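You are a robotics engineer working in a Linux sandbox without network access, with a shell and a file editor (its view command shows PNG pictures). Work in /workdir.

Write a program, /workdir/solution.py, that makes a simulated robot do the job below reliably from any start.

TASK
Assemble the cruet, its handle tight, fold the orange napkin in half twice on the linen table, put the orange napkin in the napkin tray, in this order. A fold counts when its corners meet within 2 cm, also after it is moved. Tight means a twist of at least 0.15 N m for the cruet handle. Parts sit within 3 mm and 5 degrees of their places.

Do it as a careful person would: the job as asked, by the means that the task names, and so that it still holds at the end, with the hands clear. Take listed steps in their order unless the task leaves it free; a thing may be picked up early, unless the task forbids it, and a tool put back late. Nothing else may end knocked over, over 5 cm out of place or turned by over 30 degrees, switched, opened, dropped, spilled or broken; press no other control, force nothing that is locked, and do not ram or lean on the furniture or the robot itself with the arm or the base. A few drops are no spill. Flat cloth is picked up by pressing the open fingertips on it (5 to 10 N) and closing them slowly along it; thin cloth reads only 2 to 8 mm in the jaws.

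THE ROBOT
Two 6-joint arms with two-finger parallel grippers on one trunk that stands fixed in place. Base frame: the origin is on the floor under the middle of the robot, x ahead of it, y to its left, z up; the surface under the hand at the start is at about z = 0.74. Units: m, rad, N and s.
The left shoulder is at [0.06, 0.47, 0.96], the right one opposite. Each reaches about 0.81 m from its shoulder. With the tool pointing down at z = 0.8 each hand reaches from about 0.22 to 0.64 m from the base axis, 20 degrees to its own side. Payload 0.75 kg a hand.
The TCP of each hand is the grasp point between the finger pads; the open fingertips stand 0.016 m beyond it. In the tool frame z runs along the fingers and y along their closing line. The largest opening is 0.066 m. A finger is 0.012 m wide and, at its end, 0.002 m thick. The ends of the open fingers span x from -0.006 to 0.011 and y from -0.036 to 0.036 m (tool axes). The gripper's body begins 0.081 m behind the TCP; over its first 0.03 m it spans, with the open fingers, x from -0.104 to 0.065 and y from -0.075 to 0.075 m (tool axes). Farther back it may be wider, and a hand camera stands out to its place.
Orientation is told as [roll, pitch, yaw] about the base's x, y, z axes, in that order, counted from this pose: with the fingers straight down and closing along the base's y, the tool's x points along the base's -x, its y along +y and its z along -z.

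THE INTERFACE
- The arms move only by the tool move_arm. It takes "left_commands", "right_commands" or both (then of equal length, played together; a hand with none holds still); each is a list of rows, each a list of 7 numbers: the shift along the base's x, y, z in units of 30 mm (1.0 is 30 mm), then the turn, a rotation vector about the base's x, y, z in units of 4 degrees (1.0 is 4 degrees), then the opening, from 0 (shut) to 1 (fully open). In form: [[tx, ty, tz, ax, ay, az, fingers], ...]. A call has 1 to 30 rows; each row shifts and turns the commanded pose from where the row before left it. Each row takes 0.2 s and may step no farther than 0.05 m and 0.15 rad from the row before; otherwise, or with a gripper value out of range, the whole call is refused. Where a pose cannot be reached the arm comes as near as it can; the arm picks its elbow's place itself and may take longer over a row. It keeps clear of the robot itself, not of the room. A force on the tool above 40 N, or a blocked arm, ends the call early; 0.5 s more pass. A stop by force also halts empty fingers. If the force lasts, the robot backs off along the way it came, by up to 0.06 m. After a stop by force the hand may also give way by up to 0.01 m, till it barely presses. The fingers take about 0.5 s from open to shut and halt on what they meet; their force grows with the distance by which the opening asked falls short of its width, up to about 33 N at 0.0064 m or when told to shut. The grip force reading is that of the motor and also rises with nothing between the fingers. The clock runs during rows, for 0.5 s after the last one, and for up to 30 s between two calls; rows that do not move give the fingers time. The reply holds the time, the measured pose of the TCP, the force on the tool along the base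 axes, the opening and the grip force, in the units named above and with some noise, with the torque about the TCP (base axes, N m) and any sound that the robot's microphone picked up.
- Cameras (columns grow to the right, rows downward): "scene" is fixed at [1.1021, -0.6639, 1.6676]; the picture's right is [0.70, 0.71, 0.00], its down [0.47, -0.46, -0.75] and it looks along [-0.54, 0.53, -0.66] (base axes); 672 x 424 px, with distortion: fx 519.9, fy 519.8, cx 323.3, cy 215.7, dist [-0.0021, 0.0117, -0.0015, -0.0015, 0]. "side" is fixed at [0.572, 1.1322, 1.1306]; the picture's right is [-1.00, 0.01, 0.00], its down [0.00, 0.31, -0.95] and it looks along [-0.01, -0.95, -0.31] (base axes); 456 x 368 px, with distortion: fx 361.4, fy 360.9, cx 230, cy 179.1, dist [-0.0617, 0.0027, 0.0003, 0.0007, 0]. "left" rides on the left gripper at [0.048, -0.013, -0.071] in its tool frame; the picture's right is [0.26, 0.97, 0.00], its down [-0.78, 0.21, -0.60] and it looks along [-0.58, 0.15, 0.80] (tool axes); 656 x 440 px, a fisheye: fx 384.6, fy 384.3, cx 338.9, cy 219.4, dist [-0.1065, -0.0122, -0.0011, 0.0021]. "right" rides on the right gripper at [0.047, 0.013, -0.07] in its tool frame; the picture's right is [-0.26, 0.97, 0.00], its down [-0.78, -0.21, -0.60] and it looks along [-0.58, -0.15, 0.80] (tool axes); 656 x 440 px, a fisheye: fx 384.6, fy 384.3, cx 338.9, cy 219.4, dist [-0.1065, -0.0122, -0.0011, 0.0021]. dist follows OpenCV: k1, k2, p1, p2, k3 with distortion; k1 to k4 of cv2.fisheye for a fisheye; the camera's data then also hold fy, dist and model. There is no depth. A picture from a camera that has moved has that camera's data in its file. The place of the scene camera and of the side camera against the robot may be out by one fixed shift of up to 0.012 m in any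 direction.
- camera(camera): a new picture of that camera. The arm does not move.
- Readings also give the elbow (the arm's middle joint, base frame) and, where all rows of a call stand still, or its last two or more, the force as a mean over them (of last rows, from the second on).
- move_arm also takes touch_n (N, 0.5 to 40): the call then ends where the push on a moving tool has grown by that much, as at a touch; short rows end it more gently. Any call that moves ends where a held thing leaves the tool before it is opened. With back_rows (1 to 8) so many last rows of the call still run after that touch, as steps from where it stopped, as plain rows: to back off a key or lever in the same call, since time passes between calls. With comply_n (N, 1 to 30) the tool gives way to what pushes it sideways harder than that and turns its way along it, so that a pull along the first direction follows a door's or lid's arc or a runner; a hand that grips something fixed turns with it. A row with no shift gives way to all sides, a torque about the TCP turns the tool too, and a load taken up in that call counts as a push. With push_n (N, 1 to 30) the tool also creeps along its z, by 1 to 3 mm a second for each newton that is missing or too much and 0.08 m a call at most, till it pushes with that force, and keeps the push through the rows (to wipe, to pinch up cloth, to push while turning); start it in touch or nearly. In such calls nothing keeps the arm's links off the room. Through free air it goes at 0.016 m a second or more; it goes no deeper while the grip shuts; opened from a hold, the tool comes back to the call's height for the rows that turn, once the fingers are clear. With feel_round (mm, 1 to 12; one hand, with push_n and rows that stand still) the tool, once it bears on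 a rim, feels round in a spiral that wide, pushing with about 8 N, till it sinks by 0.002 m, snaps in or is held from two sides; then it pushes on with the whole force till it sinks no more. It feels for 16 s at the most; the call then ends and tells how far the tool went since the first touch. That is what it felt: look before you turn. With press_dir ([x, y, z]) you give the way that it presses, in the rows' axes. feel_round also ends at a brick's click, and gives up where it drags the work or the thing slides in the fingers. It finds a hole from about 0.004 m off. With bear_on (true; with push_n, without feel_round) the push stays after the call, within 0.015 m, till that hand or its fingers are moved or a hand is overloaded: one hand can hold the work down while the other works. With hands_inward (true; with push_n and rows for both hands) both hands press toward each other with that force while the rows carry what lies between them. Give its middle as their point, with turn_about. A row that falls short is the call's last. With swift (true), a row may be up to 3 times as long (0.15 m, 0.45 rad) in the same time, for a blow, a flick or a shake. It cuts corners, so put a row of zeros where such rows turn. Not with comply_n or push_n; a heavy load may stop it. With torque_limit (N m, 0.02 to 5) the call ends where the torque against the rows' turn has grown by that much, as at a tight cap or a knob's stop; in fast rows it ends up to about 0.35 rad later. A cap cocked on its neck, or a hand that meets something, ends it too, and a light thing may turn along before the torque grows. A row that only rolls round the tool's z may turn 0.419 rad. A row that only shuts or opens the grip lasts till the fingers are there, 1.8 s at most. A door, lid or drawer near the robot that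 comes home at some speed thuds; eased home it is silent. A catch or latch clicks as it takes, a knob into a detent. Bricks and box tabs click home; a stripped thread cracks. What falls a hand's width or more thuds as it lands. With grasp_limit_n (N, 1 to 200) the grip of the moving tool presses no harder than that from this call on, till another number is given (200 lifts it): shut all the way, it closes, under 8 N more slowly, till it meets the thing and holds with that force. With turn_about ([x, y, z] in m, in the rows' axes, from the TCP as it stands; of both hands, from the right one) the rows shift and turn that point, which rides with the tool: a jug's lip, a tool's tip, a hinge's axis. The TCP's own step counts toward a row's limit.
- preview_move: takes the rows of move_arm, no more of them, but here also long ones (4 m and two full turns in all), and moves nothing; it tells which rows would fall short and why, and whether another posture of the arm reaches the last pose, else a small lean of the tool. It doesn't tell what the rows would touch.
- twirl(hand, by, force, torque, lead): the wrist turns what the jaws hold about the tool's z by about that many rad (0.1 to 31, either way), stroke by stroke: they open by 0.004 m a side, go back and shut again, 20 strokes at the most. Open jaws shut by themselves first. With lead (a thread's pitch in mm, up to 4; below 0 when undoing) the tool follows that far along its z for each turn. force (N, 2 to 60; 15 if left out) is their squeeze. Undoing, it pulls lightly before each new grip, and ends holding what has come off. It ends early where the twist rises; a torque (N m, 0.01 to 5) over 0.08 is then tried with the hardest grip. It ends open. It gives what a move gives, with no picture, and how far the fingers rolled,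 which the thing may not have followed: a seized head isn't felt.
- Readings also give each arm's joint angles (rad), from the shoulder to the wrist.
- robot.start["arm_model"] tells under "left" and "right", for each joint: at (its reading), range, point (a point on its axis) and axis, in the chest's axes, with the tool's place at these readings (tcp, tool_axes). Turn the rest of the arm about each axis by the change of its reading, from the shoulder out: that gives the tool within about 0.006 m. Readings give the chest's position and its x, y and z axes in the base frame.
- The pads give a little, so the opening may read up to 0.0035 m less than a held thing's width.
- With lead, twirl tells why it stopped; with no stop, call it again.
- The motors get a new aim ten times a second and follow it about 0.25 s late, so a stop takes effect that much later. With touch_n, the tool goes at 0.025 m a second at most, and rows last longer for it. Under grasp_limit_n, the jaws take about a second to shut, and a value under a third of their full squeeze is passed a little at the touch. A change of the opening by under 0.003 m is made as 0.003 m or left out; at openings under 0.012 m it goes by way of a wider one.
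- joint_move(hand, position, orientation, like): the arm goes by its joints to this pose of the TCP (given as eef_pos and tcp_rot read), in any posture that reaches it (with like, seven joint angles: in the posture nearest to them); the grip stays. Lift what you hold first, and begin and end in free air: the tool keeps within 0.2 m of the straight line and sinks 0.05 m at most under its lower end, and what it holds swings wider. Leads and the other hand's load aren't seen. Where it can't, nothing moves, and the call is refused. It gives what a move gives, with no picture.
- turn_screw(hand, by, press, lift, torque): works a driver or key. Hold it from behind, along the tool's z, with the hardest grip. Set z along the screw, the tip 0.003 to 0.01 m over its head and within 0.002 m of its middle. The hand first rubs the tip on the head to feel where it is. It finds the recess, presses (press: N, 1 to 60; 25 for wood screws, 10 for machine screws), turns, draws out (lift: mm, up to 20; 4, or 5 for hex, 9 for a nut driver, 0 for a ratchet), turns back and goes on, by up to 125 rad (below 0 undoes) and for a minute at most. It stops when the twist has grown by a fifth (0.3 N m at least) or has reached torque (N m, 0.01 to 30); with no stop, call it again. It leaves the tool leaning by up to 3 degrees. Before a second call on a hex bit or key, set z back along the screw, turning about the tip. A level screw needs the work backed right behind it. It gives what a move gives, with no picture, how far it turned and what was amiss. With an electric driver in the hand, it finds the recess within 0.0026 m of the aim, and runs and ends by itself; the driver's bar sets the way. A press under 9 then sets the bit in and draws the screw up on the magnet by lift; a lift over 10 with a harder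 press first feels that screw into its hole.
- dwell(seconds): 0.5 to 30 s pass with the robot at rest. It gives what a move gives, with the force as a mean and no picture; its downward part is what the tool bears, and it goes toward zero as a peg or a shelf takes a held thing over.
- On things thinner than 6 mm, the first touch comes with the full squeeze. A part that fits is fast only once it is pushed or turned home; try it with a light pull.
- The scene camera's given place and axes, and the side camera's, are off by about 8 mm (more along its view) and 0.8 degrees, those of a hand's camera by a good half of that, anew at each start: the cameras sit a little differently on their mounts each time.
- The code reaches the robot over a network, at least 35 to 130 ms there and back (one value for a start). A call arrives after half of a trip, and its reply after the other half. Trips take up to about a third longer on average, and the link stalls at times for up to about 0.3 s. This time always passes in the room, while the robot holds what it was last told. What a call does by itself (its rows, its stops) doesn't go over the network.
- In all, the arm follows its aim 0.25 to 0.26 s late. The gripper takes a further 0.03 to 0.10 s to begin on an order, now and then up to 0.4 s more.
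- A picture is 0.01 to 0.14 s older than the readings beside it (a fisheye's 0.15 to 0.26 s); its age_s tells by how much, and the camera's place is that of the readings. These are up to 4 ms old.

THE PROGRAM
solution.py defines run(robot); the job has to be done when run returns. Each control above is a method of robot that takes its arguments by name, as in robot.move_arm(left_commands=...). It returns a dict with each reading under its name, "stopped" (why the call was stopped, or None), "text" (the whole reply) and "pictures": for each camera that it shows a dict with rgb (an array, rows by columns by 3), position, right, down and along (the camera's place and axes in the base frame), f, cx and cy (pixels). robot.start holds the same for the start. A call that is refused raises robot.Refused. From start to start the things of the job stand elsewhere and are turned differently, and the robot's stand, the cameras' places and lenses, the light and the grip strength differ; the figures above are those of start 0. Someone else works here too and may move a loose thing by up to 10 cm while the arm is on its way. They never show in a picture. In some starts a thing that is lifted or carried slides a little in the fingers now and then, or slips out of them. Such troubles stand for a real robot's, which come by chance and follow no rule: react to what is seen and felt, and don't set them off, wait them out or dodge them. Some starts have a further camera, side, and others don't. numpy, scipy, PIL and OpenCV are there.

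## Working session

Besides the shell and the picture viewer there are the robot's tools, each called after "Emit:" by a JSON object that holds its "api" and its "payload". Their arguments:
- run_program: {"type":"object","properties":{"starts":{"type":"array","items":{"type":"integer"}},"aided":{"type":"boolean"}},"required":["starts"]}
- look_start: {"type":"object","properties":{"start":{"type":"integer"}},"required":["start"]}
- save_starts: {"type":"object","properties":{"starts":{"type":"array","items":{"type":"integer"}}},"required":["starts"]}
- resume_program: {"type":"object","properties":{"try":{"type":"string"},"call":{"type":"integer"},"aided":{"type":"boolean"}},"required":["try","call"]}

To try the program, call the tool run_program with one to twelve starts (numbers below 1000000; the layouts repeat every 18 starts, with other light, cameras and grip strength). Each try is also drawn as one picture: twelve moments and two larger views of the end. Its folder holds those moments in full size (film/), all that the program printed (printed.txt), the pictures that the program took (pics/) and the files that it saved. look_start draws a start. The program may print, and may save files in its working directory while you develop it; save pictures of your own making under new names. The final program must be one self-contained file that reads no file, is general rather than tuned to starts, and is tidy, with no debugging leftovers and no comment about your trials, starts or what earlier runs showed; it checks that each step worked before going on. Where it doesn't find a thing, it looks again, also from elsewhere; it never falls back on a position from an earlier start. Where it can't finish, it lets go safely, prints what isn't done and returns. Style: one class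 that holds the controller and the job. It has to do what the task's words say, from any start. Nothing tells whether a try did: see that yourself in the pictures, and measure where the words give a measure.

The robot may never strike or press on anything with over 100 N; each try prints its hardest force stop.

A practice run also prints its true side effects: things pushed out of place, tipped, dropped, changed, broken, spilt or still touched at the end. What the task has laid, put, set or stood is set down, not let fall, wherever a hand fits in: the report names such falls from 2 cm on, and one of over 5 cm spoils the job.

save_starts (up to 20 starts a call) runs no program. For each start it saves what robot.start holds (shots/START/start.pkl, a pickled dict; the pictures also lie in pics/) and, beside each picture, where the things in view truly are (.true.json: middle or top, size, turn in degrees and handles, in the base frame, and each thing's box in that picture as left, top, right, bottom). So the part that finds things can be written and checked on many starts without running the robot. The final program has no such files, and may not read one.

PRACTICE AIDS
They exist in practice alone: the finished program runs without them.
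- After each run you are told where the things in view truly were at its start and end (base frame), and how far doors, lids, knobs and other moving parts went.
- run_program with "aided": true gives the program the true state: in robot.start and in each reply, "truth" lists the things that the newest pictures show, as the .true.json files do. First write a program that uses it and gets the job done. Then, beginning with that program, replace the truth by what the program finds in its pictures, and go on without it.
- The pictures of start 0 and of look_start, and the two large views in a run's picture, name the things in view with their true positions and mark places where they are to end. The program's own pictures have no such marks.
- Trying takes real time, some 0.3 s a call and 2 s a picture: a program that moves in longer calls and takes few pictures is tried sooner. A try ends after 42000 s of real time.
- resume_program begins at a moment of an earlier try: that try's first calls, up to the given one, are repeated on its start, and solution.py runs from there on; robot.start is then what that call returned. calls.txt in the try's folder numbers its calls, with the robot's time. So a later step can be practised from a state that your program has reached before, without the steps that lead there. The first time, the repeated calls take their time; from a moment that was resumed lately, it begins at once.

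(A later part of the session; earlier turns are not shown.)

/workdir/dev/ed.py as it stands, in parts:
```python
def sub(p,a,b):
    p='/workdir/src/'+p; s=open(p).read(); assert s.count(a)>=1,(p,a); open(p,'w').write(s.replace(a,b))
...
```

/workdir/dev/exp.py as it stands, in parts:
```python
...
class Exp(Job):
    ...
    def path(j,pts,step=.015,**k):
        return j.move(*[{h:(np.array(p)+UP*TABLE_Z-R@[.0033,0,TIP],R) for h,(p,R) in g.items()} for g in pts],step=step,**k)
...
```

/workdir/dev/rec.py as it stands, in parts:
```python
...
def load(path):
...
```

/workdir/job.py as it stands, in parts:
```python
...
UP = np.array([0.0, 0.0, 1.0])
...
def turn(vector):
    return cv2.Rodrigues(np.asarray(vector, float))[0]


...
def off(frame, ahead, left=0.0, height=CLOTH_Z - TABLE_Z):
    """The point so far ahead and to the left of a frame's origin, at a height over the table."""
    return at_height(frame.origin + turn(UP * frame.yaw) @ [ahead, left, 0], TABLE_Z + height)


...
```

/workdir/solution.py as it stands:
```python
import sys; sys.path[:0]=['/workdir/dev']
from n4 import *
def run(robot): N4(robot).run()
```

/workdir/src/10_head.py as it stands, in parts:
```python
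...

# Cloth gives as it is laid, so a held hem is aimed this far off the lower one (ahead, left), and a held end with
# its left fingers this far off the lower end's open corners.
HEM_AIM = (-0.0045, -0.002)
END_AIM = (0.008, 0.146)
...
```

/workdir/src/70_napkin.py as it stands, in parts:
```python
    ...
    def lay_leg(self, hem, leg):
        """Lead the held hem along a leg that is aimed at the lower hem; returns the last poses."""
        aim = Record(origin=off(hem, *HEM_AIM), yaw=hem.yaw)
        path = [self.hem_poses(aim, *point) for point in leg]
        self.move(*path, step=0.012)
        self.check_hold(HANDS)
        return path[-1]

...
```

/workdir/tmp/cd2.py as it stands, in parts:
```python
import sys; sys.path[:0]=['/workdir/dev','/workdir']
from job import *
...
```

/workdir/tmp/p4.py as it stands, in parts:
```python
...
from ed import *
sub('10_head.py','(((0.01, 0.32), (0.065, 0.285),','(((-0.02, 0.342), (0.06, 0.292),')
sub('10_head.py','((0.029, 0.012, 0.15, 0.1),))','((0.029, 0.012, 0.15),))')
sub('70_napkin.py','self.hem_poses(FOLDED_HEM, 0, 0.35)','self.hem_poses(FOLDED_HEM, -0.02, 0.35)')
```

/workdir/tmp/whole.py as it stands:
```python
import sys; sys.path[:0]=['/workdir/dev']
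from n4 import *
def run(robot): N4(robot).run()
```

```bash
cd /workdir && cat > tmp/g3.py <<'E'
import sys,re,glob,pickle,numpy as np
sys.path[:0]=['/workdir']
from job import turn,UP
f=lambda v:' '.join(f'{x:4.0f}' for x in v)
def truths(d):
    out={}
    with open(d+'/log.pkl','rb') as fh:
        while True:
            try: x=pickle.load(fh)
            except Exception: break
            if x[0]=='camera':
                for t in x[2].get('truth') or []:
                    if t['name']=='orange napkin' and 'own_corners' in t: out[x[2]['n']]=(np.array(t['own_corners']),t['top_z'])
    return out
print('run    0-3 before | w | d0 scoop   d3 scoop  | d0 lift        d3 lift       | T final gap')
for r in sys.argv[1:]:
  for d in sorted(glob.glob(f'/workdir/runs/{r}*')):
    T=open(d+'/out.txt').read()
    if 'SAVED pair' not in T or 'SAVED fold1' not in T: continue
    U=T[T.index('SAVED fold1'):]; n0=int(re.search(r'call (\d+)',U)[1]); m=re.search(r'\[(\d+)\] shut w\[(\d+)',U); n1=int(m[1])+1
    n2=int(re.search(r'\[(\d+)\] (fit|NO FIT|FAIL)',U[m.end():])[1]); C=truths(d); g=lambda n:C[max(k for k in C if k<=n)][0]*1e3
    a,b,c=g(n0),g(n1),g(n2); e=a[2]-a[3]; M=turn(UP*np.arctan2(e[1],e[0]))
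    s=re.findall(r'span (\S+) 3-2(\S+) 0-2(\S+) 1-2(\S+)',T); t=re.findall(r'tray .*gap (\d+)',T)
    print(d[-11:-8]+d[-2:],f(((a[0]-a[3])@M)[:2]),f'|{m[2]:>4}|',f(((b[0]-a[0])@M)[:2]),' ',f(((b[3]-a[3])@M)[:2]),'|',f((c[0]-b[0])@M),' ',f((c[3]-b[3])@M),'|',s and f(np.array(eval(s[0][2]))-eval(s[0][1])),t and t[-1])
E
python3 tmp/g3.py 186 189 200 204 207
```

```text
run    0-3 before | w | d0 scoop   d3 scoop  | d0 lift        d3 lift       | T final gap
18631    7   -6 |  90|   -1   -1      2   -5 |   -1   -4    1      4   -8    0 |    3    4 16
18632    1   -2 |  65|    1   -3      1   -4 |   -2   -3    0     -2   -3    0 |    0    1 12
18635    5   -8 |  21|  -10   14     -4    2 |    2  -10    0      2   -9    0 |    5    2 8
18636    1   -5 |  19|   -5   -5     -2   -9 |    0    1    1     -0    2    0 |    4    2 24
18637    6   -8 |  78|   -3   -1     -1   -3 |    3   -8    0      3  -10    0 |    7    7 17
18638    2   -3 |  33|   -3    4     -0    2 |   -4   -4    0     -4   -4    0 |    5   -1 10
18639    0   -2 |  61|    0    0      1   -2 |   -3   -4    0     -2   -5    0 |    7    3 19
18933    7  -11 |  89|   -2   -2     -2   -3 |    2   -8   -1      4  -11    0 |    4    2 14
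18940    3   -5 |  59|   -2    1      0   -2 |   -3   -5    0     -3   -4    0 |    5   -2 7
18941    8   -5 |  85|   -7   -0      2   -6 |    0   -6    0      3  -10    0 |    9    9 15
18942    6   -8 |  85|   -6    1     -2   -4 |   -2   -2    0      2  -11    0 |   10   10 18
18943    7   -8 |  84|   -5    2     -3   -1 |    4  -11    0      5  -11    0 |    4    3 12
18944    3   -1 |  55|    1   -1      2   -1 |   -2   -4    1     -2   -5    0 |    5    1 12
18945    4    1 |  22|   -7    3     -6    4 |   -0   -6    1      1   -9    0 |    1    4 23
18946    4   -1 |  64|    1   -2      3   -2 |   -5   -3    1     -3   -4    0 |    1    0 13
20047    4   -7 |  19|   -6    4     -3    0 |    3   -8    1      4  -10    0 |   10    9 18
20048    4   -5 |  21|   -4   -1     -1   -5 |    1   -3    1      2   -5    0 |    3   -2 14
20049    1   -4 |  43|   -1    2      1   -1 |   -2   -5    0     -2   -4    0 |    6    1 15
20050    5   -6 |  22|  -14   17     -2   -3 |   -3   -6    0     -3  -11    0 |    0    1 9
20051    3    1 |  31|  -14   17     -4   -1 |    2  -12    0      4  -12    0 |   12   22 []
20052    5   -6 |  21|   -5    4     -1    0 |    2   -7    0      3   -7    0 |   18   11 29
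20053    5   -6 |  83|   -6    9     -1   -2 |    1   -4    0      2   -7    0 |    2    6 8
20054    2   -6 |  20|  -13   13     -7    1 |    1   -7   -1      2   -6    0 |   12    7 26
20450    4   -3 |  74|   -0    2      1    1 |   -3   -5    0     -2   -4    0 |    5    1 8
20452    2   -4 |  45|   -1    1      1   -2 |   -2   -4    0     -1   -3    0 |    5    0 15
20454  -56    1 |  64|   -0   -8      3   -4 |    2   -1   17      1   -5    0 |  178  -39 []
20456   -2   -0 |  64|    0    0     -1    1 |    1   -7    0      1   -7    0 |    5    2 9
20457   -2   -1 |  65|   -1    2     -1    1 |   -3   -4    0     -1   -6    0 |    7    4 11
20755    5   -7 |  81|   -9   12      1   -5 |   -2   -3   -1     -0   -5    0 |   10    7 28
20758    3   -4 |  65|   -3    2      1   -3 |   -8    8   -1      1   -9    0 |   12   20 88
20759    2   -5 |  25|  -14   31     -2   -1 |    0   -9    0     -2   -3    0 |   12   18 26
20760    4   -6 |  22|   -5    3     -1   -2 |    2   -6    0      4  -10    0 |   12   13 20
20761    2   -5 |  78|   -7    4     -4   -1 |    1   -6    0      1   -7    0 |    3    5 10
20762    2   -1 |  63|    2   -5      3   -4 |   -2   -4    0     -3   -5    0 |    1    0 27
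20764   -0   -3 |  61|    0   -2      2   -4 |   -3   -2   -1     -3   -3    0 |    7    2 17
```

```bash
cd /workdir && python3 - <<'E'
import sys; sys.path[:0]=['/workdir/dev']
from ed import *
sub('10_head.py','''# Cloth gives as it is laid, so a held hem is aimed this far off the lower one (ahead, left), and a held end with
# its left fingers this far off the lower end's open corners.
HEM_AIM = (-0.0045, -0.002)''','''# Cloth gives as it is laid, so a held hem is aimed this far off the lower one (ahead, left, turn), and a held end
# with its left fingers this far off the lower end's open corners.
HEM_AIM = (-0.003, 0.0, -0.013)''')
sub('70_napkin.py','aim = Record(origin=off(hem, *HEM_AIM), yaw=hem.yaw)','aim = Record(origin=off(hem, *HEM_AIM[:2]), yaw=hem.yaw + HEM_AIM[2])')
E
./build.sh; sed -n '/SAVED take/,/SAVED fold1/p' runs/207_start58/out.txt; for r in runs/186* runs/189* runs/200* runs/204* runs/207*; do echo -n "${r:5:3}${r: -2} "; grep "^span" $r/out.txt | tail -1; done
```

```text
SAVED take call 315
[318] unmoved 0.011 0.99
[325] shut w[19,146] l 
[329] fit 1.08 moved [-4,-3] -75 true 1[3,3]
[334] margin 23 moved 9 tip [25,25,8] 1[30,10,4]
[335] shut w[19,19] r 
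[342] fit 1.10 moved [-12,-18] 75 true 0[3,3]
[347] margin 22 moved -9 tip [24,-25,7] 0[15,7,21]
[348] shut w[15,17] l 0[18,0,-29]
SAVED two call 349
span 321 w[15,17] l 0[5,3,-29] r 1[17,8,-3]
SAVED hang call 357
[361] fit 0.63 moved [-8,-26] 0 true
[365] fit 0.61 moved [-1,-14] 0 true 3[5,1] 2[2,1]
[369] fit 0.49 moved [7,-2] -36 true 3[3,1] 2[3,-1]
   ## creep [0,-13] fold at [165,166] tips [25,163] [39,-155]
[370] drop w[15,17] r 1[19,6,-3] at[39,-155,13] l 0[7,3,-29] at[25,163,14] 
[373] ## fold1 0-3[-4,-3] 1-2[17,2] z [1,2,1,1] gap 18 top 17
SAVED fold1 call 373
18631 span 321 w[18,15] l 0[6,0,-31] r 1[17,1,-27]
18632 span 331 w[15,15] l 0[18,3,-15] r 1[1,1,-26]
18633 18635 span 314 w[15,13] l 0[14,2,-33] r 1[19,1,-27]
18636 span 309 w[16,13] l 0[18,0,-27] r 1[22,2,-27]
18637 span 321 w[15,15] l 0[2,-1,-29] r 1[25,3,-30]
18638 span 312 w[19,15] l 0[19,-11,-21] r 1[17,5,-31]
18639 span 324 w[14,15] l 0[7,5,-30] r 1[13,2,-33]
18933 span 314 w[15,15] l 0[12,-7,-30] r 1[21,6,-31]
18940 span 309 w[17,13] l 0[22,-1,-23] r 1[17,0,-29]
18941 span 306 w[15,14] l 0[27,-5,-11] r 1[12,2,-30]
18942 span 306 w[16,13] l 0[21,-2,-27] r 1[17,5,-31]
18943 span 321 w[14,14] l 0[10,0,-30] r 1[13,1,-28]
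18944 span 323 w[12,14] l 0[13,-4,-15] r 1[14,4,-29]
18945 span 322 w[18,14] l 0[13,-2,-16] r 1[15,5,-29]
18946 span 325 w[16,16] l 0[14,-5,-17] r 1[15,3,-25]
20047 span 320 w[13,13] l 0[10,3,-33] r 1[17,2,-30]
20048 span 329 w[15,15] l 0[9,0,-29] r 1[6,2,-28]
20049 span 314 w[15,12] l 0[20,-4,-27] r 1[10,-1,-29]
20050 span 317 w[17,15] l 0[10,2,-32] r 1[20,4,-28]
20051 span 316 w[13,13] l 0[9,-4,-29] r 1[19,5,-30]
20052 span 308 w[14,14] l 0[19,1,-29] r 1[17,2,-27]
20053 span 320 w[18,13] l 0[9,2,-30] r 1[19,2,-26]
20054 span 327 w[13,16] l 0[8,1,-32] r 1[7,1,-30]
20450 span 316 w[17,15] l 0[11,2,-32] r 1[20,4,-28]
20452 span 320 w[19,16] l 0[4,0,-29] r 1[13,7,-33]
20454 span 320 w[17,12] l 0[20,2,38] r 1[22,0,-13]
20455 20456 span 313 w[17,14] l 0[22,-12,-21] r 1[15,5,-29]
20457 span 308 w[17,14] l 0[20,4,-26] r 1[15,1,-30]
20755 span 325 w[15,13] l 0[6,0,-29] r 1[16,4,-29]
20758 span 321 w[15,17] l 0[5,3,-29] r 1[17,8,-3]
20759 span 319 w[16,15] l 0[12,1,-32] r 1[16,3,-31]
20760 span 319 w[14,14] l 0[12,-2,-32] r 1[14,4,-29]
20761 span 309 w[13,13] l 0[16,1,-34] r 1[17,1,-26]
20762 span 326 w[15,15] l 0[9,-6,-14] r 1[8,3,-31]
20763 span 312 w[18,18] l 0[22,-3,-27] r 1[10,3,-29]
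20764 span 311 w[17,15] l 0[19,-3,-25] r 1[14,7,-30]
```

```bash
cd /workdir && cp tmp/whole.py solution.py
```

```text
(no output)
```

Emit:
{"api": "run_program", "payload": {"starts": [65,66,67,68,69,70,71,72,73,74,75,76], "aided": true}}

```text
start 65: the program ran to its end; ended at 728 s after 493 calls; force stops 0; side effects: none; picture: runs/208_start65/film.png
truly, at the start (base frame, m): salt pot middle [0.405, -0.272, 0.775], turned -90.0 degrees; pepper pot middle [0.405, -0.342, 0.775], turned -90.0 degrees; oregano pot middle [0.483, -0.45, 0.775], turned -90.0 degrees; mustard pot middle [0.402, -0.418, 0.775], turned -90.0 degrees; cruet column middle [0.55, -0.45, 0.771], turned -90.0 degrees; cruet handle middle [0.6, -0.42, 0.764], turned -90.0 degrees; orange napkin middle [0.471, -0.011, 0.741], its own corners [[0.311, 0.183, 0.741], [0.28, -0.171, 0.741], [0.63, -0.201, 0.741], [0.661, 0.144, 0.741]], 98% lying open; linen table top [0.595, -0.02, 0.74], turned -90.0 degrees; napkin tray top [0.495, 0.32, 0.745], turned -90.0 degrees; napkin tray middle [0.495, 0.32, 0.755], turned -90.0 degrees; cruet stand middle [0.539, -0.324, 0.783], turned -90.0 degrees
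truly, at the end (base frame, m): salt pot middle [0.568, -0.358, 0.787], turned -154.0 degrees; pepper pot middle [0.574, -0.292, 0.787], turned -114.0 degrees; oregano pot middle [0.508, -0.287, 0.787], turned -109.0 degrees; mustard pot middle [0.503, -0.353, 0.787], turned -69.0 degrees; cruet column middle [0.538, -0.322, 0.783], turned -103.0 degrees; cruet handle middle [0.538, -0.322, 0.831], turned -55.0 degrees; orange napkin middle [0.495, 0.306, 0.748], its own corners [[0.58, 0.223, 0.748], [0.579, 0.221, 0.746], [0.579, 0.22, 0.746], [0.574, 0.221, 0.749]], 25% lying open; linen table top [0.595, -0.02, 0.74], turned -90.0 degrees; napkin tray top [0.495, 0.32, 0.745], turned -90.0 degrees; napkin tray middle [0.495, 0.32, 0.755], turned -90.0 degrees; cruet tray middle [0.496, -0.359, 0.746], turned -90.0 degrees; cruet stand middle [0.538, -0.322, 0.783], turned -94.0 degrees

start 66: the program ran to its end; ended at 739 s after 468 calls; force stops 0; side effects: none; picture: runs/208_start66/film.png
truly, at the start (base frame, m): salt pot middle [0.355, -0.272, 0.775], turned -90.0 degrees; pepper pot middle [0.355, -0.342, 0.775], turned -90.0 degrees; oregano pot middle [0.433, -0.45, 0.775], turned -90.0 degrees; mustard pot middle [0.352, -0.418, 0.775], turned -90.0 degrees; cruet column middle [0.5, -0.45, 0.771], turned -90.0 degrees; cruet handle middle [0.55, -0.42, 0.764], turned -90.0 degrees; orange napkin middle [0.491, -0.001, 0.741], its own corners [[0.323, 0.187, 0.741], [0.307, -0.169, 0.741], [0.658, -0.184, 0.741], [0.674, 0.162, 0.741]], 98% lying open; linen table top [0.545, -0.02, 0.74], turned -90.0 degrees; napkin tray top [0.445, 0.32, 0.745], turned -90.0 degrees; cruet tray middle [0.445, -0.36, 0.746], turned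 -90.0 degrees; cruet stand middle [0.489, -0.324, 0.783], turned -90.0 degrees
truly, at the end (base frame, m): salt pot middle [0.523, -0.354, 0.787], turned -150.0 degrees; pepper pot middle [0.524, -0.288, 0.787], turned -117.0 degrees; oregano pot middle [0.458, -0.286, 0.787], turned -106.0 degrees; mustard pot middle [0.457, -0.351, 0.787], turned -66.0 degrees; cruet column middle [0.491, -0.319, 0.783], turned -98.0 degrees; cruet handle middle [0.491, -0.32, 0.831], turned -65.0 degrees; orange napkin middle [0.438, 0.321, 0.747], its own corners [[0.525, 0.238, 0.749], [0.523, 0.236, 0.747], [0.524, 0.236, 0.746], [0.518, 0.238, 0.749]], 26% lying open; linen table top [0.545, -0.02, 0.74], turned -90.0 degrees; napkin tray top [0.445, 0.32, 0.745], turned -90.0 degrees; napkin tray middle [0.445, 0.32, 0.755], turned -90.0 degrees; cruet tray middle [0.447, -0.359, 0.746], turned -90.0 degrees; cruet stand middle [0.491, -0.32, 0.783], turned -92.0 degrees

start 67: the program ran to its end; ended at 727 s after 489 calls; force stops 0; side effects: none; picture: runs/208_start67/film.png
truly, at the start (base frame, m): salt pot middle [0.355, -0.272, 0.775], turned -90.0 degrees; pepper pot middle [0.355, -0.342, 0.775], turned -90.0 degrees; oregano pot middle [0.433, -0.45, 0.775], turned -90.0 degrees; mustard pot middle [0.352, -0.418, 0.775], turned -90.0 degrees; cruet column middle [0.5, -0.45, 0.771], turned -90.0 degrees; cruet handle middle [0.55, -0.42, 0.764], turned -90.0 degrees; orange napkin middle [0.399, -0.019, 0.741], its own corners [[0.197, 0.131, 0.741], [0.252, -0.22, 0.741], [0.599, -0.165, 0.741], [0.546, 0.177, 0.741]], 98% lying open; linen table top [0.545, -0.02, 0.74], turned -90.0 degrees; napkin tray top [0.445,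 0.32, 0.745], turned -90.0 degrees; cruet tray middle [0.445, -0.36, 0.746], turned -90.0 degrees; cruet stand middle [0.489, -0.324, 0.783], turned -90.0 degrees
truly, at the end (base frame, m): salt pot middle [0.51, -0.366, 0.787], turned -154.0 degrees; pepper pot middle [0.515, -0.3, 0.787], turned -115.0 degrees; oregano pot middle [0.449, -0.294, 0.787], turned -124.0 degrees; mustard pot middle [0.443, -0.36, 0.787], turned -70.0 degrees; cruet column middle [0.479, -0.33, 0.783], turned -102.0 degrees; cruet handle middle [0.479, -0.33, 0.831], turned -74.0 degrees; orange napkin middle [0.447, 0.321, 0.748], its own corners [[0.54, 0.249, 0.746], [0.522, 0.232, 0.747], [0.531, 0.234, 0.746], [0.517, 0.227, 0.747]], 27% lying open; linen table top [0.545, -0.02, 0.74], turned -90.0 degrees; napkin tray top [0.445, 0.32, 0.745], turned -90.0 degrees; napkin tray middle [0.445, 0.32, 0.755], turned -90.0 degrees; cruet tray middle [0.446, -0.36, 0.746], turned -90.0 degrees; cruet stand middle [0.479, -0.33, 0.783], turned -95.0 degrees

start 68: the program ran to its end; ended at 898 s after 578 calls; force stops 0; side effects: none; picture: runs/208_start68/film.png
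truly, at the start (base frame, m): salt pot middle [0.355, -0.272, 0.775], turned -90.0 degrees; pepper pot middle [0.355, -0.342, 0.775], turned -90.0 degrees; oregano pot middle [0.433, -0.45, 0.775], turned -90.0 degrees; mustard pot middle [0.352, -0.418, 0.775], turned -90.0 degrees; cruet column middle [0.5, -0.45, 0.771], turned -90.0 degrees; cruet handle middle [0.55, -0.42, 0.764], turned -90.0 degrees; orange napkin middle [0.408, -0.038, 0.741], its own corners [[0.241, 0.151, 0.741], [0.223, -0.205, 0.741], [0.574, -0.222, 0.741], [0.592, 0.124, 0.741]], 98% lying open; linen table top [0.545, -0.02, 0.74], turned -90.0 degrees; napkin tray top [0.445, 0.32, 0.745], turned -90.0 degrees; cruet tray middle [0.445, -0.36, 0.746], turned -90.0 degrees; cruet stand middle [0.489, -0.324, 0.783], turned -90.0 degrees; napkin tray middle [0.445, 0.32, 0.755], turned -90.0 degrees
truly, at the end (base frame, m): salt pot middle [0.522, -0.36, 0.787], turned -151.0 degrees; pepper pot middle [0.523, -0.294, 0.787], turned -111.0 degrees; oregano pot middle [0.457, -0.293, 0.787], turned -106.0 degrees; mustard pot middle [0.457, -0.36, 0.787], turned -66.0 degrees; cruet column middle [0.491, -0.327, 0.783], turned -93.0 degrees; cruet handle middle [0.49, -0.327, 0.831], turned -49.0 degrees; orange napkin middle [0.463, 0.001, 0.746], its own corners [[0.501, -0.12, 0.746], [0.461, -0.12, 0.741], [0.479, -0.128, 0.741], [0.449, 0.043, 0.785]], 25% lying open; linen table top [0.545, -0.02, 0.74], turned -90.0 degrees; napkin tray top [0.445, 0.32, 0.745], turned -90.0 degrees; napkin tray middle [0.445, 0.32, 0.755], turned -90.0 degrees; cruet tray middle [0.446, -0.36, 0.746], turned -90.0 degrees; cruet stand middle [0.49, -0.327, 0.783], turned -91.0 degrees

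start 69: the program ran to its end; ended at 673 s after 448 calls; force stops 0; side effects: none; picture: runs/208_start69/film.png
truly, at the start (base frame, m): salt pot middle [0.355, -0.272, 0.775], turned -90.0 degrees; pepper pot middle [0.355, -0.342, 0.775], turned -90.0 degrees; oregano pot middle [0.433, -0.45, 0.775], turned -90.0 degrees; mustard pot middle [0.352, -0.418, 0.775], turned -90.0 degrees; cruet column middle [0.5, -0.45, 0.771], turned -90.0 degrees; cruet handle middle [0.55, -0.42, 0.764], turned -90.0 degrees; orange napkin middle [0.427, -0.006, 0.741], its own corners [[0.243, 0.165, 0.741], [0.259, -0.19, 0.741], [0.61, -0.173, 0.741], [0.594, 0.173, 0.741]], 98% lying open; linen table top [0.545, -0.02, 0.74], turned -90.0 degrees; napkin tray top [0.445, 0.32, 0.745], turned -90.0 degrees; cruet tray middle [0.445, -0.36, 0.746], turned -90.0 degrees; cruet stand middle [0.489, -0.324, 0.783], turned -90.0 degrees; napkin tray middle [0.445, 0.32, 0.755], turned -90.0 degrees
truly, at the end (base frame, m): salt pot middle [0.522, -0.358, 0.787], turned -150.0 degrees; pepper pot middle [0.523, -0.292, 0.787], turned -111.0 degrees; oregano pot middle [0.457, -0.291, 0.787], turned -136.0 degrees; mustard pot middle [0.456, -0.357, 0.787], turned -66.0 degrees; cruet column middle [0.49, -0.324, 0.783], turned -91.0 degrees; cruet handle middle [0.49, -0.324, 0.831], turned -60.0 degrees; orange napkin middle [0.436, 0.333, 0.748], its own corners [[0.528, 0.257, 0.749], [0.522, 0.25, 0.747], [0.523, 0.249, 0.746], [0.521, 0.255, 0.749]], 25% lying open; linen table top [0.545, -0.02, 0.74], turned -90.0 degrees; napkin tray top [0.445, 0.32, 0.745], turned -90.0 degrees; napkin tray middle [0.445, 0.32, 0.755], turned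 -90.0 degrees; cruet tray middle [0.446, -0.36, 0.746], turned -90.0 degrees; cruet stand middle [0.49, -0.324, 0.783], turned -91.0 degrees

start 70: the program ran to its end; ended at 650 s after 426 calls; force stops 0; side effects: none; picture: runs/208_start70/film.png
truly, at the start (base frame, m): salt pot middle [0.355, -0.272, 0.775], turned -90.0 degrees; pepper pot middle [0.355, -0.342, 0.775], turned -90.0 degrees; oregano pot middle [0.433, -0.45, 0.775], turned -90.0 degrees; mustard pot middle [0.352, -0.418, 0.775], turned -90.0 degrees; cruet column middle [0.5, -0.45, 0.771], turned -90.0 degrees; cruet handle middle [0.55, -0.42, 0.764], turned -90.0 degrees; orange napkin middle [0.471, -0.002, 0.741], its own corners [[0.286, 0.169, 0.741], [0.304, -0.187, 0.741], [0.654, -0.168, 0.741], [0.638, 0.178, 0.741]], 97% lying open; linen table top [0.545, -0.02, 0.74], turned -90.0 degrees; napkin tray top [0.445, 0.32, 0.745], turned -90.0 degrees; cruet tray middle [0.445, -0.36, 0.746], turned -90.0 degrees; cruet stand middle [0.489, -0.324, 0.783], turned -90.0 degrees; napkin tray middle [0.445, 0.32, 0.755], turned -90.0 degrees
truly, at the end (base frame, m): salt pot middle [0.521, -0.357, 0.787], turned -154.0 degrees; pepper pot middle [0.524, -0.292, 0.787], turned -113.0 degrees; oregano pot middle [0.458, -0.287, 0.787], turned -108.0 degrees; mustard pot middle [0.454, -0.353, 0.787], turned -69.0 degrees; cruet column middle [0.49, -0.322, 0.783], turned -99.0 degrees; cruet handle middle [0.489, -0.322, 0.831], turned -66.0 degrees; orange napkin middle [0.449, 0.316, 0.747], its own corners [[0.533, 0.232, 0.749], [0.532, 0.228, 0.747], [0.532, 0.226, 0.746], [0.526, 0.232, 0.749]], 26% lying open; linen table top [0.545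, -0.02, 0.74], turned -90.0 degrees; napkin tray top [0.445, 0.32, 0.745], turned -90.0 degrees; napkin tray middle [0.445, 0.32, 0.755], turned -90.0 degrees; cruet tray middle [0.446, -0.359, 0.746], turned -90.0 degrees; cruet stand middle [0.489, -0.322, 0.783], turned -94.0 degrees

start 71: the program ran to its end; ended at 734 s after 475 calls; force stops 0; side effects: none; picture: runs/208_start71/film.png
truly, at the start (base frame, m): salt pot middle [0.355, -0.272, 0.775], turned -90.0 degrees; pepper pot middle [0.355, -0.342, 0.775], turned -90.0 degrees; oregano pot middle [0.433, -0.45, 0.775], turned -90.0 degrees; mustard pot middle [0.352, -0.418, 0.775], turned -90.0 degrees; cruet column middle [0.5, -0.45, 0.771], turned -90.0 degrees; cruet handle middle [0.55, -0.42, 0.764], turned -90.0 degrees; orange napkin middle [0.454, -0.043, 0.741], its own corners [[0.283, 0.142, 0.741], [0.273, -0.214, 0.741], [0.623, -0.223, 0.741], [0.635, 0.123, 0.741]], 98% lying open; linen table top [0.545, -0.02, 0.74], turned -90.0 degrees; napkin tray top [0.445, 0.32, 0.745], turned -90.0 degrees; cruet tray middle [0.445, -0.36, 0.746], turned -90.0 degrees; cruet stand middle [0.489, -0.324, 0.783], turned -90.0 degrees; napkin tray middle [0.445, 0.32, 0.755], turned -90.0 degrees
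truly, at the end (base frame, m): salt pot middle [0.524, -0.354, 0.787], turned -151.0 degrees; pepper pot middle [0.525, -0.288, 0.787], turned -110.0 degrees; oregano pot middle [0.458, -0.288, 0.787], turned -53.0 degrees; mustard pot middle [0.458, -0.354, 0.787], turned -65.0 degrees; cruet column middle [0.491, -0.321, 0.783], turned -93.0 degrees; cruet handle middle [0.491, -0.321, 0.831], turned -53.0 degrees; orange napkin middle [0.444, 0.323, 0.747], its own corners [[0.525, 0.233, 0.748], [0.525, 0.236, 0.747], [0.526, 0.234, 0.746], [0.52, 0.233, 0.749]], 25% lying open; linen table top [0.545, -0.02, 0.74], turned -90.0 degrees; napkin tray top [0.445, 0.32, 0.745], turned -90.0 degrees; napkin tray middle [0.445, 0.32, 0.755], turned -90.0 degrees; cruet tray middle [0.447, -0.359, 0.746], turned -90.0 degrees; cruet stand middle [0.491, -0.321, 0.783], turned -91.0 degrees

start 72: the program ran to its end; ended at 693 s after 433 calls; force stops 0; side effects: none; picture: runs/208_start72/film.png
truly, at the start (base frame, m): salt pot middle [0.355, -0.272, 0.775], turned -90.0 degrees; pepper pot middle [0.355, -0.342, 0.775], turned -90.0 degrees; oregano pot middle [0.433, -0.45, 0.775], turned -90.0 degrees; mustard pot middle [0.352, -0.418, 0.775], turned -90.0 degrees; cruet column middle [0.5, -0.45, 0.771], turned -90.0 degrees; cruet handle middle [0.55, -0.42, 0.764], turned -90.0 degrees; orange napkin middle [0.452, 0.001, 0.741], its own corners [[0.273, 0.178, 0.741], [0.278, -0.178, 0.741], [0.629, -0.172, 0.741], [0.625, 0.174, 0.741]], 98% lying open; linen table top [0.545, -0.02, 0.74], turned -90.0 degrees; napkin tray top [0.445, 0.32, 0.745], turned -90.0 degrees; cruet tray middle [0.445, -0.36, 0.746], turned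 -90.0 degrees; cruet stand middle [0.489, -0.324, 0.783], turned -90.0 degrees; napkin tray middle [0.445, 0.32, 0.755], turned -90.0 degrees
truly, at the end (base frame, m): salt pot middle [0.519, -0.356, 0.787], turned -151.0 degrees; pepper pot middle [0.521, -0.29, 0.787], turned -111.0 degrees; oregano pot middle [0.454, -0.288, 0.787], turned -102.0 degrees; mustard pot middle [0.452, -0.355, 0.787], turned -66.0 degrees; cruet column middle [0.487, -0.322, 0.783], turned -94.0 degrees; cruet handle middle [0.487, -0.322, 0.831], turned -59.0 degrees; orange napkin middle [0.438, 0.333, 0.748], its own corners [[0.531, 0.266, 0.75], [0.527, 0.257, 0.746], [0.536, 0.259, 0.746], [0.508, 0.241, 0.746]], 27% lying open; linen table top [0.545, -0.02, 0.74], turned -90.0 degrees; napkin tray top [0.445, 0.32, 0.745], turned -90.0 degrees; napkin tray middle [0.445, 0.32, 0.755], turned -90.0 degrees; cruet tray middle [0.445, -0.359, 0.746], turned -90.0 degrees; cruet stand middle [0.487, -0.322, 0.783], turned -91.0 degrees

start 73: the program ran to its end; ended at 686 s after 427 calls; force stops 0; side effects: none; picture: runs/208_start73/film.png
truly, at the start (base frame, m): salt pot middle [0.355, -0.272, 0.775], turned -90.0 degrees; pepper pot middle [0.355, -0.342, 0.775], turned -90.0 degrees; oregano pot middle [0.433, -0.45, 0.775], turned -90.0 degrees; mustard pot middle [0.352, -0.418, 0.775], turned -90.0 degrees; cruet column middle [0.5, -0.45, 0.771], turned -90.0 degrees; cruet handle middle [0.55, -0.42, 0.764], turned -90.0 degrees; orange napkin middle [0.421, -0.033, 0.741], its own corners [[0.259, 0.16, 0.741], [0.232, -0.195, 0.741], [0.582, -0.221, 0.741], [0.609, 0.125, 0.741]], 98% lying open; linen table top [0.545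, -0.02, 0.74], turned -90.0 degrees; napkin tray top [0.445, 0.32, 0.745], turned -90.0 degrees; cruet tray middle [0.445, -0.36, 0.746], turned -90.0 degrees; cruet stand middle [0.489, -0.324, 0.783], turned -90.0 degrees; napkin tray middle [0.445, 0.32, 0.755], turned -90.0 degrees
truly, at the end (base frame, m): salt pot middle [0.524, -0.355, 0.787], turned -148.0 degrees; pepper pot middle [0.526, -0.289, 0.787], turned -113.0 degrees; oregano pot middle [0.459, -0.286, 0.787], turned -107.0 degrees; mustard pot middle [0.458, -0.352, 0.787], turned -68.0 degrees; cruet column middle [0.492, -0.32, 0.783], turned -94.0 degrees; cruet handle middle [0.492, -0.321, 0.831], turned -49.0 degrees; orange napkin middle [0.446, 0.313, 0.748], its own corners [[0.533, 0.229, 0.751], [0.525, 0.223, 0.746], [0.528, 0.224, 0.746], [0.516, 0.221, 0.749]], 26% lying open; linen table top [0.545, -0.02, 0.74], turned -90.0 degrees; napkin tray top [0.445, 0.32, 0.745], turned -90.0 degrees; napkin tray middle [0.445, 0.32, 0.755], turned -90.0 degrees; cruet tray middle [0.446, -0.359, 0.746], turned -90.0 degrees; cruet stand middle [0.492, -0.321, 0.783], turned -92.0 degrees

start 74: the program ran to its end; ended at 692 s after 441 calls; force stops 0; side effects: none; picture: runs/208_start74/film.png
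truly, at the start (base frame, m): salt pot middle [0.355, -0.272, 0.775], turned -90.0 degrees; pepper pot middle [0.355, -0.342, 0.775], turned -90.0 degrees; oregano pot middle [0.433, -0.45, 0.775], turned -90.0 degrees; mustard pot middle [0.352, -0.418, 0.775], turned -90.0 degrees; cruet column middle [0.5, -0.45, 0.771], turned -90.0 degrees; cruet handle middle [0.55, -0.42, 0.764], turned -90.0 degrees; orange napkin middle [0.46, -0.042, 0.741], its own corners [[0.285, 0.139, 0.741], [0.283, -0.217, 0.741], [0.634, -0.219, 0.741], [0.637, 0.128, 0.741]], 97% lying open; linen table top [0.545, -0.02, 0.74], turned -90.0 degrees; napkin tray top [0.445, 0.32, 0.745], turned -90.0 degrees; cruet tray middle [0.445, -0.36, 0.746], turned -90.0 degrees; cruet stand middle [0.489, -0.324, 0.783], turned -90.0 degrees
truly, at the end (base frame, m): salt pot middle [0.528, -0.358, 0.787], turned -150.0 degrees; pepper pot middle [0.528, -0.291, 0.787], turned -111.0 degrees; oregano pot middle [0.462, -0.29, 0.787], turned -106.0 degrees; mustard pot middle [0.461, -0.357, 0.787], turned -67.0 degrees; cruet column middle [0.494, -0.324, 0.783], turned -96.0 degrees; cruet handle middle [0.495, -0.324, 0.831], turned -49.0 degrees; orange napkin middle [0.44, 0.321, 0.748], its own corners [[0.527, 0.241, 0.748], [0.525, 0.235, 0.746], [0.524, 0.232, 0.746], [0.521, 0.24, 0.749]], 26% lying open; linen table top [0.545, -0.02, 0.74], turned -90.0 degrees; napkin tray top [0.445, 0.32, 0.745], turned -90.0 degrees; napkin tray middle [0.445, 0.32, 0.755], turned -90.0 degrees; cruet tray middle [0.447, -0.36, 0.746], turned -90.0 degrees; cruet stand middle [0.495, -0.324, 0.783], turned -91.0 degrees

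start 75: the program ran to its end; ended at 660 s after 432 calls; force stops 0; side effects: none; picture: runs/208_start75/film.png
truly, at the start (base frame, m): salt pot middle [0.355, -0.272, 0.775], turned -90.0 degrees; pepper pot middle [0.355, -0.342, 0.775], turned -90.0 degrees; oregano pot middle [0.433, -0.45, 0.775], turned -90.0 degrees; mustard pot middle [0.352, -0.418, 0.775], turned -90.0 degrees; cruet column middle [0.5, -0.45, 0.771], turned -90.0 degrees; cruet handle middle [0.55, -0.42, 0.764], turned -90.0 degrees; orange napkin middle [0.42, -0.032, 0.741], its own corners [[0.253, 0.156, 0.741], [0.235, -0.199, 0.741], [0.586, -0.215, 0.741], [0.603, 0.131, 0.741]], 98% lying open; linen table top [0.545, -0.02, 0.74], turned -90.0 degrees; napkin tray top [0.445, 0.32, 0.745], turned -90.0 degrees; cruet tray middle [0.445, -0.36, 0.746], turned -90.0 degrees; cruet stand middle [0.489, -0.324, 0.783], turned -90.0 degrees; napkin tray middle [0.445, 0.32, 0.755], turned -90.0 degrees
truly, at the end (base frame, m): salt pot middle [0.522, -0.356, 0.787], turned -150.0 degrees; pepper pot middle [0.522, -0.29, 0.787], turned -111.0 degrees; oregano pot middle [0.455, -0.289, 0.787], turned -106.0 degrees; mustard pot middle [0.456, -0.355, 0.787], turned -66.0 degrees; cruet column middle [0.489, -0.322, 0.783], turned -97.0 degrees; cruet handle middle [0.489, -0.323, 0.831], turned -57.0 degrees; orange napkin middle [0.448, 0.313, 0.748], its own corners [[0.541, 0.239, 0.75], [0.519, 0.221, 0.746], [0.527, 0.221, 0.746], [0.522, 0.224, 0.748]], 26% lying open; linen table top [0.545, -0.02, 0.74], turned -90.0 degrees; napkin tray top [0.445, 0.32, 0.745], turned -90.0 degrees; napkin tray middle [0.445, 0.32, 0.755], turned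 -90.0 degrees; cruet tray middle [0.446, -0.359, 0.746], turned -90.0 degrees; cruet stand middle [0.489, -0.323, 0.783], turned -90.0 degrees

start 76: the program ran to its end; ended at 708 s after 467 calls; force stops 0; side effects: none; picture: runs/208_start76/film.png
truly, at the start (base frame, m): salt pot middle [0.355, -0.272, 0.775], turned -90.0 degrees; pepper pot middle [0.355, -0.342, 0.775], turned -90.0 degrees; oregano pot middle [0.433, -0.45, 0.775], turned -90.0 degrees; mustard pot middle [0.352, -0.418, 0.775], turned -90.0 degrees; cruet column middle [0.5, -0.45, 0.771], turned -90.0 degrees; cruet handle middle [0.55, -0.42, 0.764], turned -90.0 degrees; orange napkin middle [0.414, -0.021, 0.741], its own corners [[0.21, 0.126, 0.741], [0.27, -0.225, 0.741], [0.616, -0.164, 0.741], [0.558, 0.178, 0.741]], 98% lying open; linen table top [0.545, -0.02, 0.74], turned -90.0 degrees; napkin tray top [0.445, 0.32, 0.745], turned -90.0 degrees; cruet tray middle [0.445, -0.36, 0.746], turned -90.0 degrees; cruet stand middle [0.489, -0.324, 0.783], turned -90.0 degrees; napkin tray middle [0.445, 0.32, 0.755], turned -90.0 degrees
truly, at the end (base frame, m): salt pot middle [0.523, -0.36, 0.787], turned -152.0 degrees; pepper pot middle [0.526, -0.293, 0.787], turned -113.0 degrees; oregano pot middle [0.459, -0.291, 0.787], turned -160.0 degrees; mustard pot middle [0.456, -0.357, 0.787], turned -67.0 degrees; cruet column middle [0.491, -0.326, 0.783], turned -100.0 degrees; cruet handle middle [0.491, -0.325, 0.831], turned -55.0 degrees; orange napkin middle [0.451, 0.322, 0.748], its own corners [[0.537, 0.244, 0.749], [0.528, 0.242, 0.747], [0.533, 0.236, 0.746], [0.535, 0.245, 0.759]], 25% lying open; linen table top [0.545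, -0.02, 0.74], turned -90.0 degrees; napkin tray top [0.445, 0.32, 0.745], turned -90.0 degrees; napkin tray middle [0.445, 0.32, 0.755], turned -90.0 degrees; cruet tray middle [0.446, -0.36, 0.746], turned -90.0 degrees; cruet stand middle [0.491, -0.325, 0.783], turned -92.0 degrees
```

```bash
cd /workdir; python3 tmp/g3.py 208; python3 tmp/g2.py 208; for r in runs/208*; do echo -n "${r:5:3}${r: -2} "; grep -B4 "## fold1" $r/out.txt | tail -4 | sed 's/\[[0-9]*\] //; s/fit [0-9.]* moved \S* \S* true//; s/ *## //; s/ tips.*//; s/drop w\S*//; s/ z .*top/ top/' | tr '\n' '|'; echo; done; grep -H "FAIL\|Stopped" runs/208*/out.txt | cut -c1-200
```

```text
run    0-3 before | w | d0 scoop   d3 scoop  | d0 lift        d3 lift       | T final gap
20865    3   -5 |  19|   -2    1     -0   -3 |    1   -6    1      2   -7    0 |    3    2 6
20866   -2   -3 |  36|   -1    1      1   -1 |   -1   -6    0     -0   -5    0 |    5    1 7
20867   -1    2 |  23|  -16   26     -4   -1 |    4  -14    0      4  -13    0 |   12   23 32
20868   -3    1 |  24|  -12   15     -4   -0 |    0   -7    0      3  -10    0 |  147 -167 []
20869    2   -5 |  38|   -1    0      1   -1 |   -4    2   -1     -1   -5    0 |    3    0 10
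20870    2   -2 |  61|   -4    3     -3    3 |   -2   -3    0     -1   -3    0 |    5   -1 9
20871    2   -5 |  73|   -8    7     -5    1 |    2   -7    0      2   -7    0 |    0   -1 7
20872   -2   -2 |  73|   -3    0     -2   -1 |   -2    5    0      4   -8    0 |   16   23 34
20873    2   -4 |  37|   -0   -3      2   -5 |   -5   -0    0     -2   -3    0 |   12    7 19
20874    2    1 |  56|   -5    4     -4    3 |   -3    5    0     -1   -1    0 |    0   -3 10
20875    2   -2 |  32|  -15   15     -5    1 |   -1    1    0     -2    1    0 |   12   11 29
20876    4   -1 |  39|    0    0      1   -1 |   -3   -2    1     -1   -4    0 |    3   -6 16
run      fold1(strip) scoopw| lifted  | traced       | 3 traced | shut(tool x,z) | drop | final T | span gap
20865    3   -5   19|    0    0 |   -4    3    4 |   21    5   27 |   -1   -1 |   -1    0 |    3    2 | 0.132 6 m 23 moved 10
20866   -2   -3   36|   -4   -2 |   -4    0    4 |   18    7   24 |   -8   -7 |   -3   -6 |    5    1 | 0.126 7 m 16 moved 9
20867   -1    2   23|  -11   27 |  -14   23    4 |   11   -4   28 |  -25   10 |  -21   11 |   12   23 | 0.132 32 m 21 moved 0
20865  3[4,-3] 2[3,-3]|creep [-7,-2] fold at [167,166]| r 1[14,-1,-29] at[27,-162,12] l 0[6,4,-29] at[35,159,15] |fold1 0-3[-5,-3] 1-2[-1,-1] top 5|
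20866  3[0,-3] 2[1,-2]|creep [-8,-10] fold at [168,170]| r 1[7,2,-29] at[34,-164,14] l 0[9,-1,-32] at[36,161,17] |fold1 0-3[-3,2] 1-2[-3,3] top 4|
20867  3[1,2] 2[3,3]|creep [0,-3] fold at [171,173]| r 1[8,0,-30] at[29,-153,12] l 0[21,-2,-27] at[30,157,14] |fold1 0-3[2,1] 1-2[-2,5] top 8|
20868  3[2,0] 2[1,1]|creep [0,0] fold at [175,191]| r 1[17,4,-29] at[25,-149,14] l 0[22,-3,-27] at[29,154,15] |fold1 0-3[1,3] 1-2[-5,5] top 13|
20869  3[-2,-1] 2[-2,1]|creep [-7,0] fold at [165,176]| r 1[17,7,-28] at[27,-155,14] l 0[6,-4,-33] at[35,163,14] |fold1 0-3[-5,-2] 1-2[-1,0] top 5|
20870  3[3,3] 2[-1,3]|creep [0,-4] fold at [167,171]| r 1[16,5,-28] at[30,-154,13] l 0[14,2,-29] at[27,160,15] |fold1 0-3[-2,-2] 1-2[-1,2] top 6|
20871  3[1,1] 2[4,1]|creep [-7,-2] fold at [168,176]| r 1[21,0,-28] at[26,-151,12] l 0[10,-1,-33] at[36,160,15] |fold1 0-3[-5,-2] 1-2[-2,1] top 7|
20872  3[2,-4] 2[0,-1]|creep [2,-2] fold at [166,170]| r 1[17,3,-31] at[26,-152,13] l 0[17,-1,-24] at[26,156,14] |fold1 0-3[-2,2] 1-2[-2,3] top 5|
20873  3[2,-1] 2[0,-2]|creep [-9,0] fold at [165,201]| r 1[22,5,-29] at[26,-152,11] l 0[15,-2,-31] at[36,152,15] |fold1 0-3[-4,-2] 1-2[-7,5] top 15|
20874  3[-5,2] 2[-4,2]|creep [-12,-2] fold at [175,180]| r 1[19,8,-28] at[30,-153,12] l 0[8,-7,-30] at[41,163,15] |fold1 0-3[1,-2] 1-2[1,2] top 8|
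20875  3[1,2] 2[3,2]|creep [0,-2] fold at [165,173]| r 1[9,-1,-27] at[28,-161,13] l 0[13,1,-31] at[28,161,14] |fold1 0-3[-2,-2] 1-2[-1,1] top 6|
20876  3[2,0] 2[0,-1]|creep [1,-14] fold at [170,170]| r 1[23,6,-4] at[38,-153,12] l 0[6,1,-18] at[26,167,16] |fold1 0-3[-1,-4] 1-2[14,2] top 17|
runs/208_start65/out.txt:[255] FAIL set_down the napkin has been moved
runs/208_start65/out.txt:[268] FAIL set_down the napkin has been moved
runs/208_start65/out.txt:[281] FAIL set_down the napkin has been moved
runs/208_start67/out.txt:[283] FAIL set_down the napkin is not in the fingers
runs/208_start68/out.txt:[364] FAIL set_down the napkin's layers have parted
runs/208_start68/out.txt:[388] FAIL set_down a layer of the napkin has stayed on the table
runs/208_start68/out.txt:[485] FAIL set_down the napkin is not in the fingers
runs/208_start68/out.txt:[513] FAIL set_down the napkin is not in the fingers
runs/208_start68/out.txt:[543] FAIL set_down the napkin is not in the fingers
runs/208_start68/out.txt:Stopped because the napkin is not in the fingers. Not done: putting it in the napkin tray.
runs/208_start68/out.txt:[571] FAIL set_down the napkin is not in the fingers
runs/208_start71/out.txt:[271] FAIL set_down the napkin is not in the fingersTraceback (most recent call last):
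  File "/workdir/tmp/g2.py", line 18, in <module>
    row=np.r_[-a[1],a[0],D(fit)[:2],D(mar),P(mar,3),D(sh)[[0,2]],D(dr)[[0,2]],np.array(eval(m[2]))-eval(m[1])]; A.append(row)
                         ~^^^^^
  File "/workdir/tmp/g2.py", line 17, in <lambda>
    D=lambda l:P(l,0)-P(l,3)
               ~~~~~~^~~~~~~
ValueError: operands could not be broadcast together with shapes (2,) (3,) 
```

```bash
cd /workdir; for s in 67 72 75 73 70; do echo "== $s"; sed -n '/SAVED fold1/,/SAVED fold2/p' runs/208_start$s/out.txt | grep -v found | cut -c1-150; done
```

```text
== 67
SAVED fold1 call 368
[382] fit 1.11 moved [0,2] 25 true
[385] unmoved 0.006 0.99
[391] shut w[23,403] l 
[396] fit 0.99 moved [-2,-18] 75 true 0[-13,25] 3[-2,-2]
[399] margin 21 moved 0 tip [22,25,9] 0[-3,19,32] 3[11,-4,28]
[401] shut w[23,20] r 0[-30,7,-20] 3[-5,3,-30]
SAVED pair call 402
[404] drop w[23,20] l  at[22,129,41] [[337,-4,1],[350,-1,1]]
[411] fit 1.04 moved [-5,-11] 100 true
[416] margin 27 moved -12 tip [22,-25,7]
[417] shut w[20,20] l 
SAVED held2 call 418
[427] fit 0.96 moved [20,-29] -42 true 1[-15,-2] 2[-3,1]
[431] fit 1.12 moved [-2,6] 120 true 1[-12,-1] 2[0,3]
[433] drop w[18,20] r 0[-24,-11,-16] 3[-3,-1,-27] at[-17,13,12] l  at[-16,140,11] [[-3,0,1],[7,4,1]]
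[436] ## fold2 span 0.132 3-2[-7,-10] 0-2[5,13] 1-2[-9,-6] z [1,2,1,2] gap 26 top 25
SAVED fold2 call 436
== 72
SAVED fold1 call 310
[324] fit 1.08 moved [-1,5] 0 true
[327] unmoved 0.008 0.99
[333] shut w[73,403] l 
[338] fit 0.93 moved [-11,-6] 25 true 0[1,13] 3[10,0]
[343] margin 22 moved 9 tip [22,26,8] 0[10,17,27] 3[23,-1,18]
[345] shut w[21,21] r 0[-15,-3,-22] 3[15,1,-25]
SAVED pair call 346
[348] drop w[21,21] l  at[19,127,40] [[350,1,1],[356,4,1]]
[355] fit 1.01 moved [-5,-18] 150 true
[360] margin 28 moved -13 tip [21,-24,7]
[361] shut w[26,21] l 
SAVED held2 call 362
[371] fit 0.86 moved [30,-15] 0 true 1[-11,-2] 2[1,3]
[375] fit 1.03 moved [0,8] 120 true 1[-12,-3] 2[0,1]
[377] drop w[21,23] r 0[-12,-3,-22] 3[14,-2,-24] at[-18,17,9] l  at[-17,140,10] [[3,-3,1],[14,3,1]]
[380] ## fold2 span 0.129 3-2[-20,-18] 0-2[-4,5] 1-2[-8,-6] z [6,1,1,1] gap 28 top 21
SAVED fold2 call 380
== 75
SAVED fold1 call 311
[325] fit 1.14 moved [-2,2] 50 true
[328] unmoved 0.010 0.99
[332] shut w[32,396] l 
[337] fit 0.95 moved [-19,4] -50 true 0[-3,14] 3[4,3]
[340] margin 28 moved 0 tip [22,25,9] 0[6,8,31] 3[16,-4,22]
[342] shut w[29,22] r 0[-19,-3,-26] 3[1,-2,-29]
SAVED pair call 343
[345] drop w[29,22] l  at[19,117,39] [[344,29,1],[352,32,1]]
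[352] fit 1.13 moved [-7,2] 50 true
[357] margin 28 moved -11 tip [24,-25,8]
[358] shut w[22,22] l 
SAVED held2 call 359
[368] fit 0.88 moved [23,-17] 0 true 1[-14,2] 2[-4,5]
[372] fit 1.19 moved [-7,1] 60 true 1[-12,3] 2[-1,6]
[374] drop w[22,22] r 0[-18,1,-23] 3[-1,2,-29] at[-19,26,9] l  at[-21,143,7] [[-3,1,1],[6,5,1]]
[377] ## fold2 span 0.124 3-2[-2,8] 0-2[10,19] 1-2[-8,-5] z [6,1,1,5] gap 30 top 20
SAVED fold2 call 377
== 73
SAVED fold1 call 305
[319] fit 1.14 moved [-1,3] 50 true
[322] unmoved 0.033 0.97
[330] shut w[37,400] l 
[335] fit 1.12 moved [-8,-2] 25 true 0[2,2] 3[6,1]
[338] margin 25 moved 0 tip [23,24,7] 0[13,-2,28] 3[18,-4,23]
[340] shut w[37,19] r 0[-5,0,-34] 3[1,2,-29]
SAVED pair call 341
[343] drop w[37,19] l  at[16,122,40] [[352,1,1],[357,7,1]]
[350] fit 1.07 moved [-4,-5] 75 true
[353] margin 29 moved 0 tip [21,-26,8]
[354] shut w[19,19] l 
SAVED held2 call 355
[363] fit 0.90 moved [23,-22] 0 true 1[-8,0] 2[-1,7]
[367] fit 1.09 moved [-2,1] 102 true 1[-8,-1] 2[0,5]
[369] drop w[19,22] r 0[-5,-1,-34] 3[3,-1,-30] at[-17,30,11] l  at[-21,138,10] [[7,1,1],[14,7,1]]
[372] ## fold2 span 0.117 3-2[-6,-5] 0-2[6,2] 1-2[-3,-6] z [5,1,1,4] gap 14 top 23
SAVED fold2 call 372
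== 70
SAVED fold1 call 306
[320] fit 1.07 moved [-1,3] 0 true
[323] unmoved 0.019 0.98
[329] shut w[61,398] l 
[334] fit 1.06 moved [-14,2] -50 true 0[-1,0] 3[-1,1]
[339] margin 20 moved 7 tip [23,24,8] 0[8,4,28] 3[12,2,26]
[341] shut w[31,20] r 0[-15,1,-28] 3[-10,2,-26]
SAVED pair call 342
[344] drop w[31,20] l  at[11,121,40] [[347,24,1],[349,25,1]]
[351] fit 1.10 moved [-7,-2] 100 true
[354] margin 29 moved 0 tip [22,-24,9]
[355] shut w[20,20] l 
SAVED held2 call 356
[364] fit 0.90 moved [23,-24] -42 true 1[-8,4] 2[-5,5]
[368] fit 1.22 moved [-3,4] 90 true 1[-7,2] 2[-4,3]
[370] drop w[20,24] r 0[-11,4,-25] 3[-7,5,-25] at[-18,22,12] l  at[-18,138,11] [[3,2,1],[5,3,1]]
[373] ## fold2 span 0.124 3-2[-5,2] 0-2[0,1] 1-2[-2,-1] z [5,1,1,5] gap 7 top 17
SAVED fold2 call 373
```

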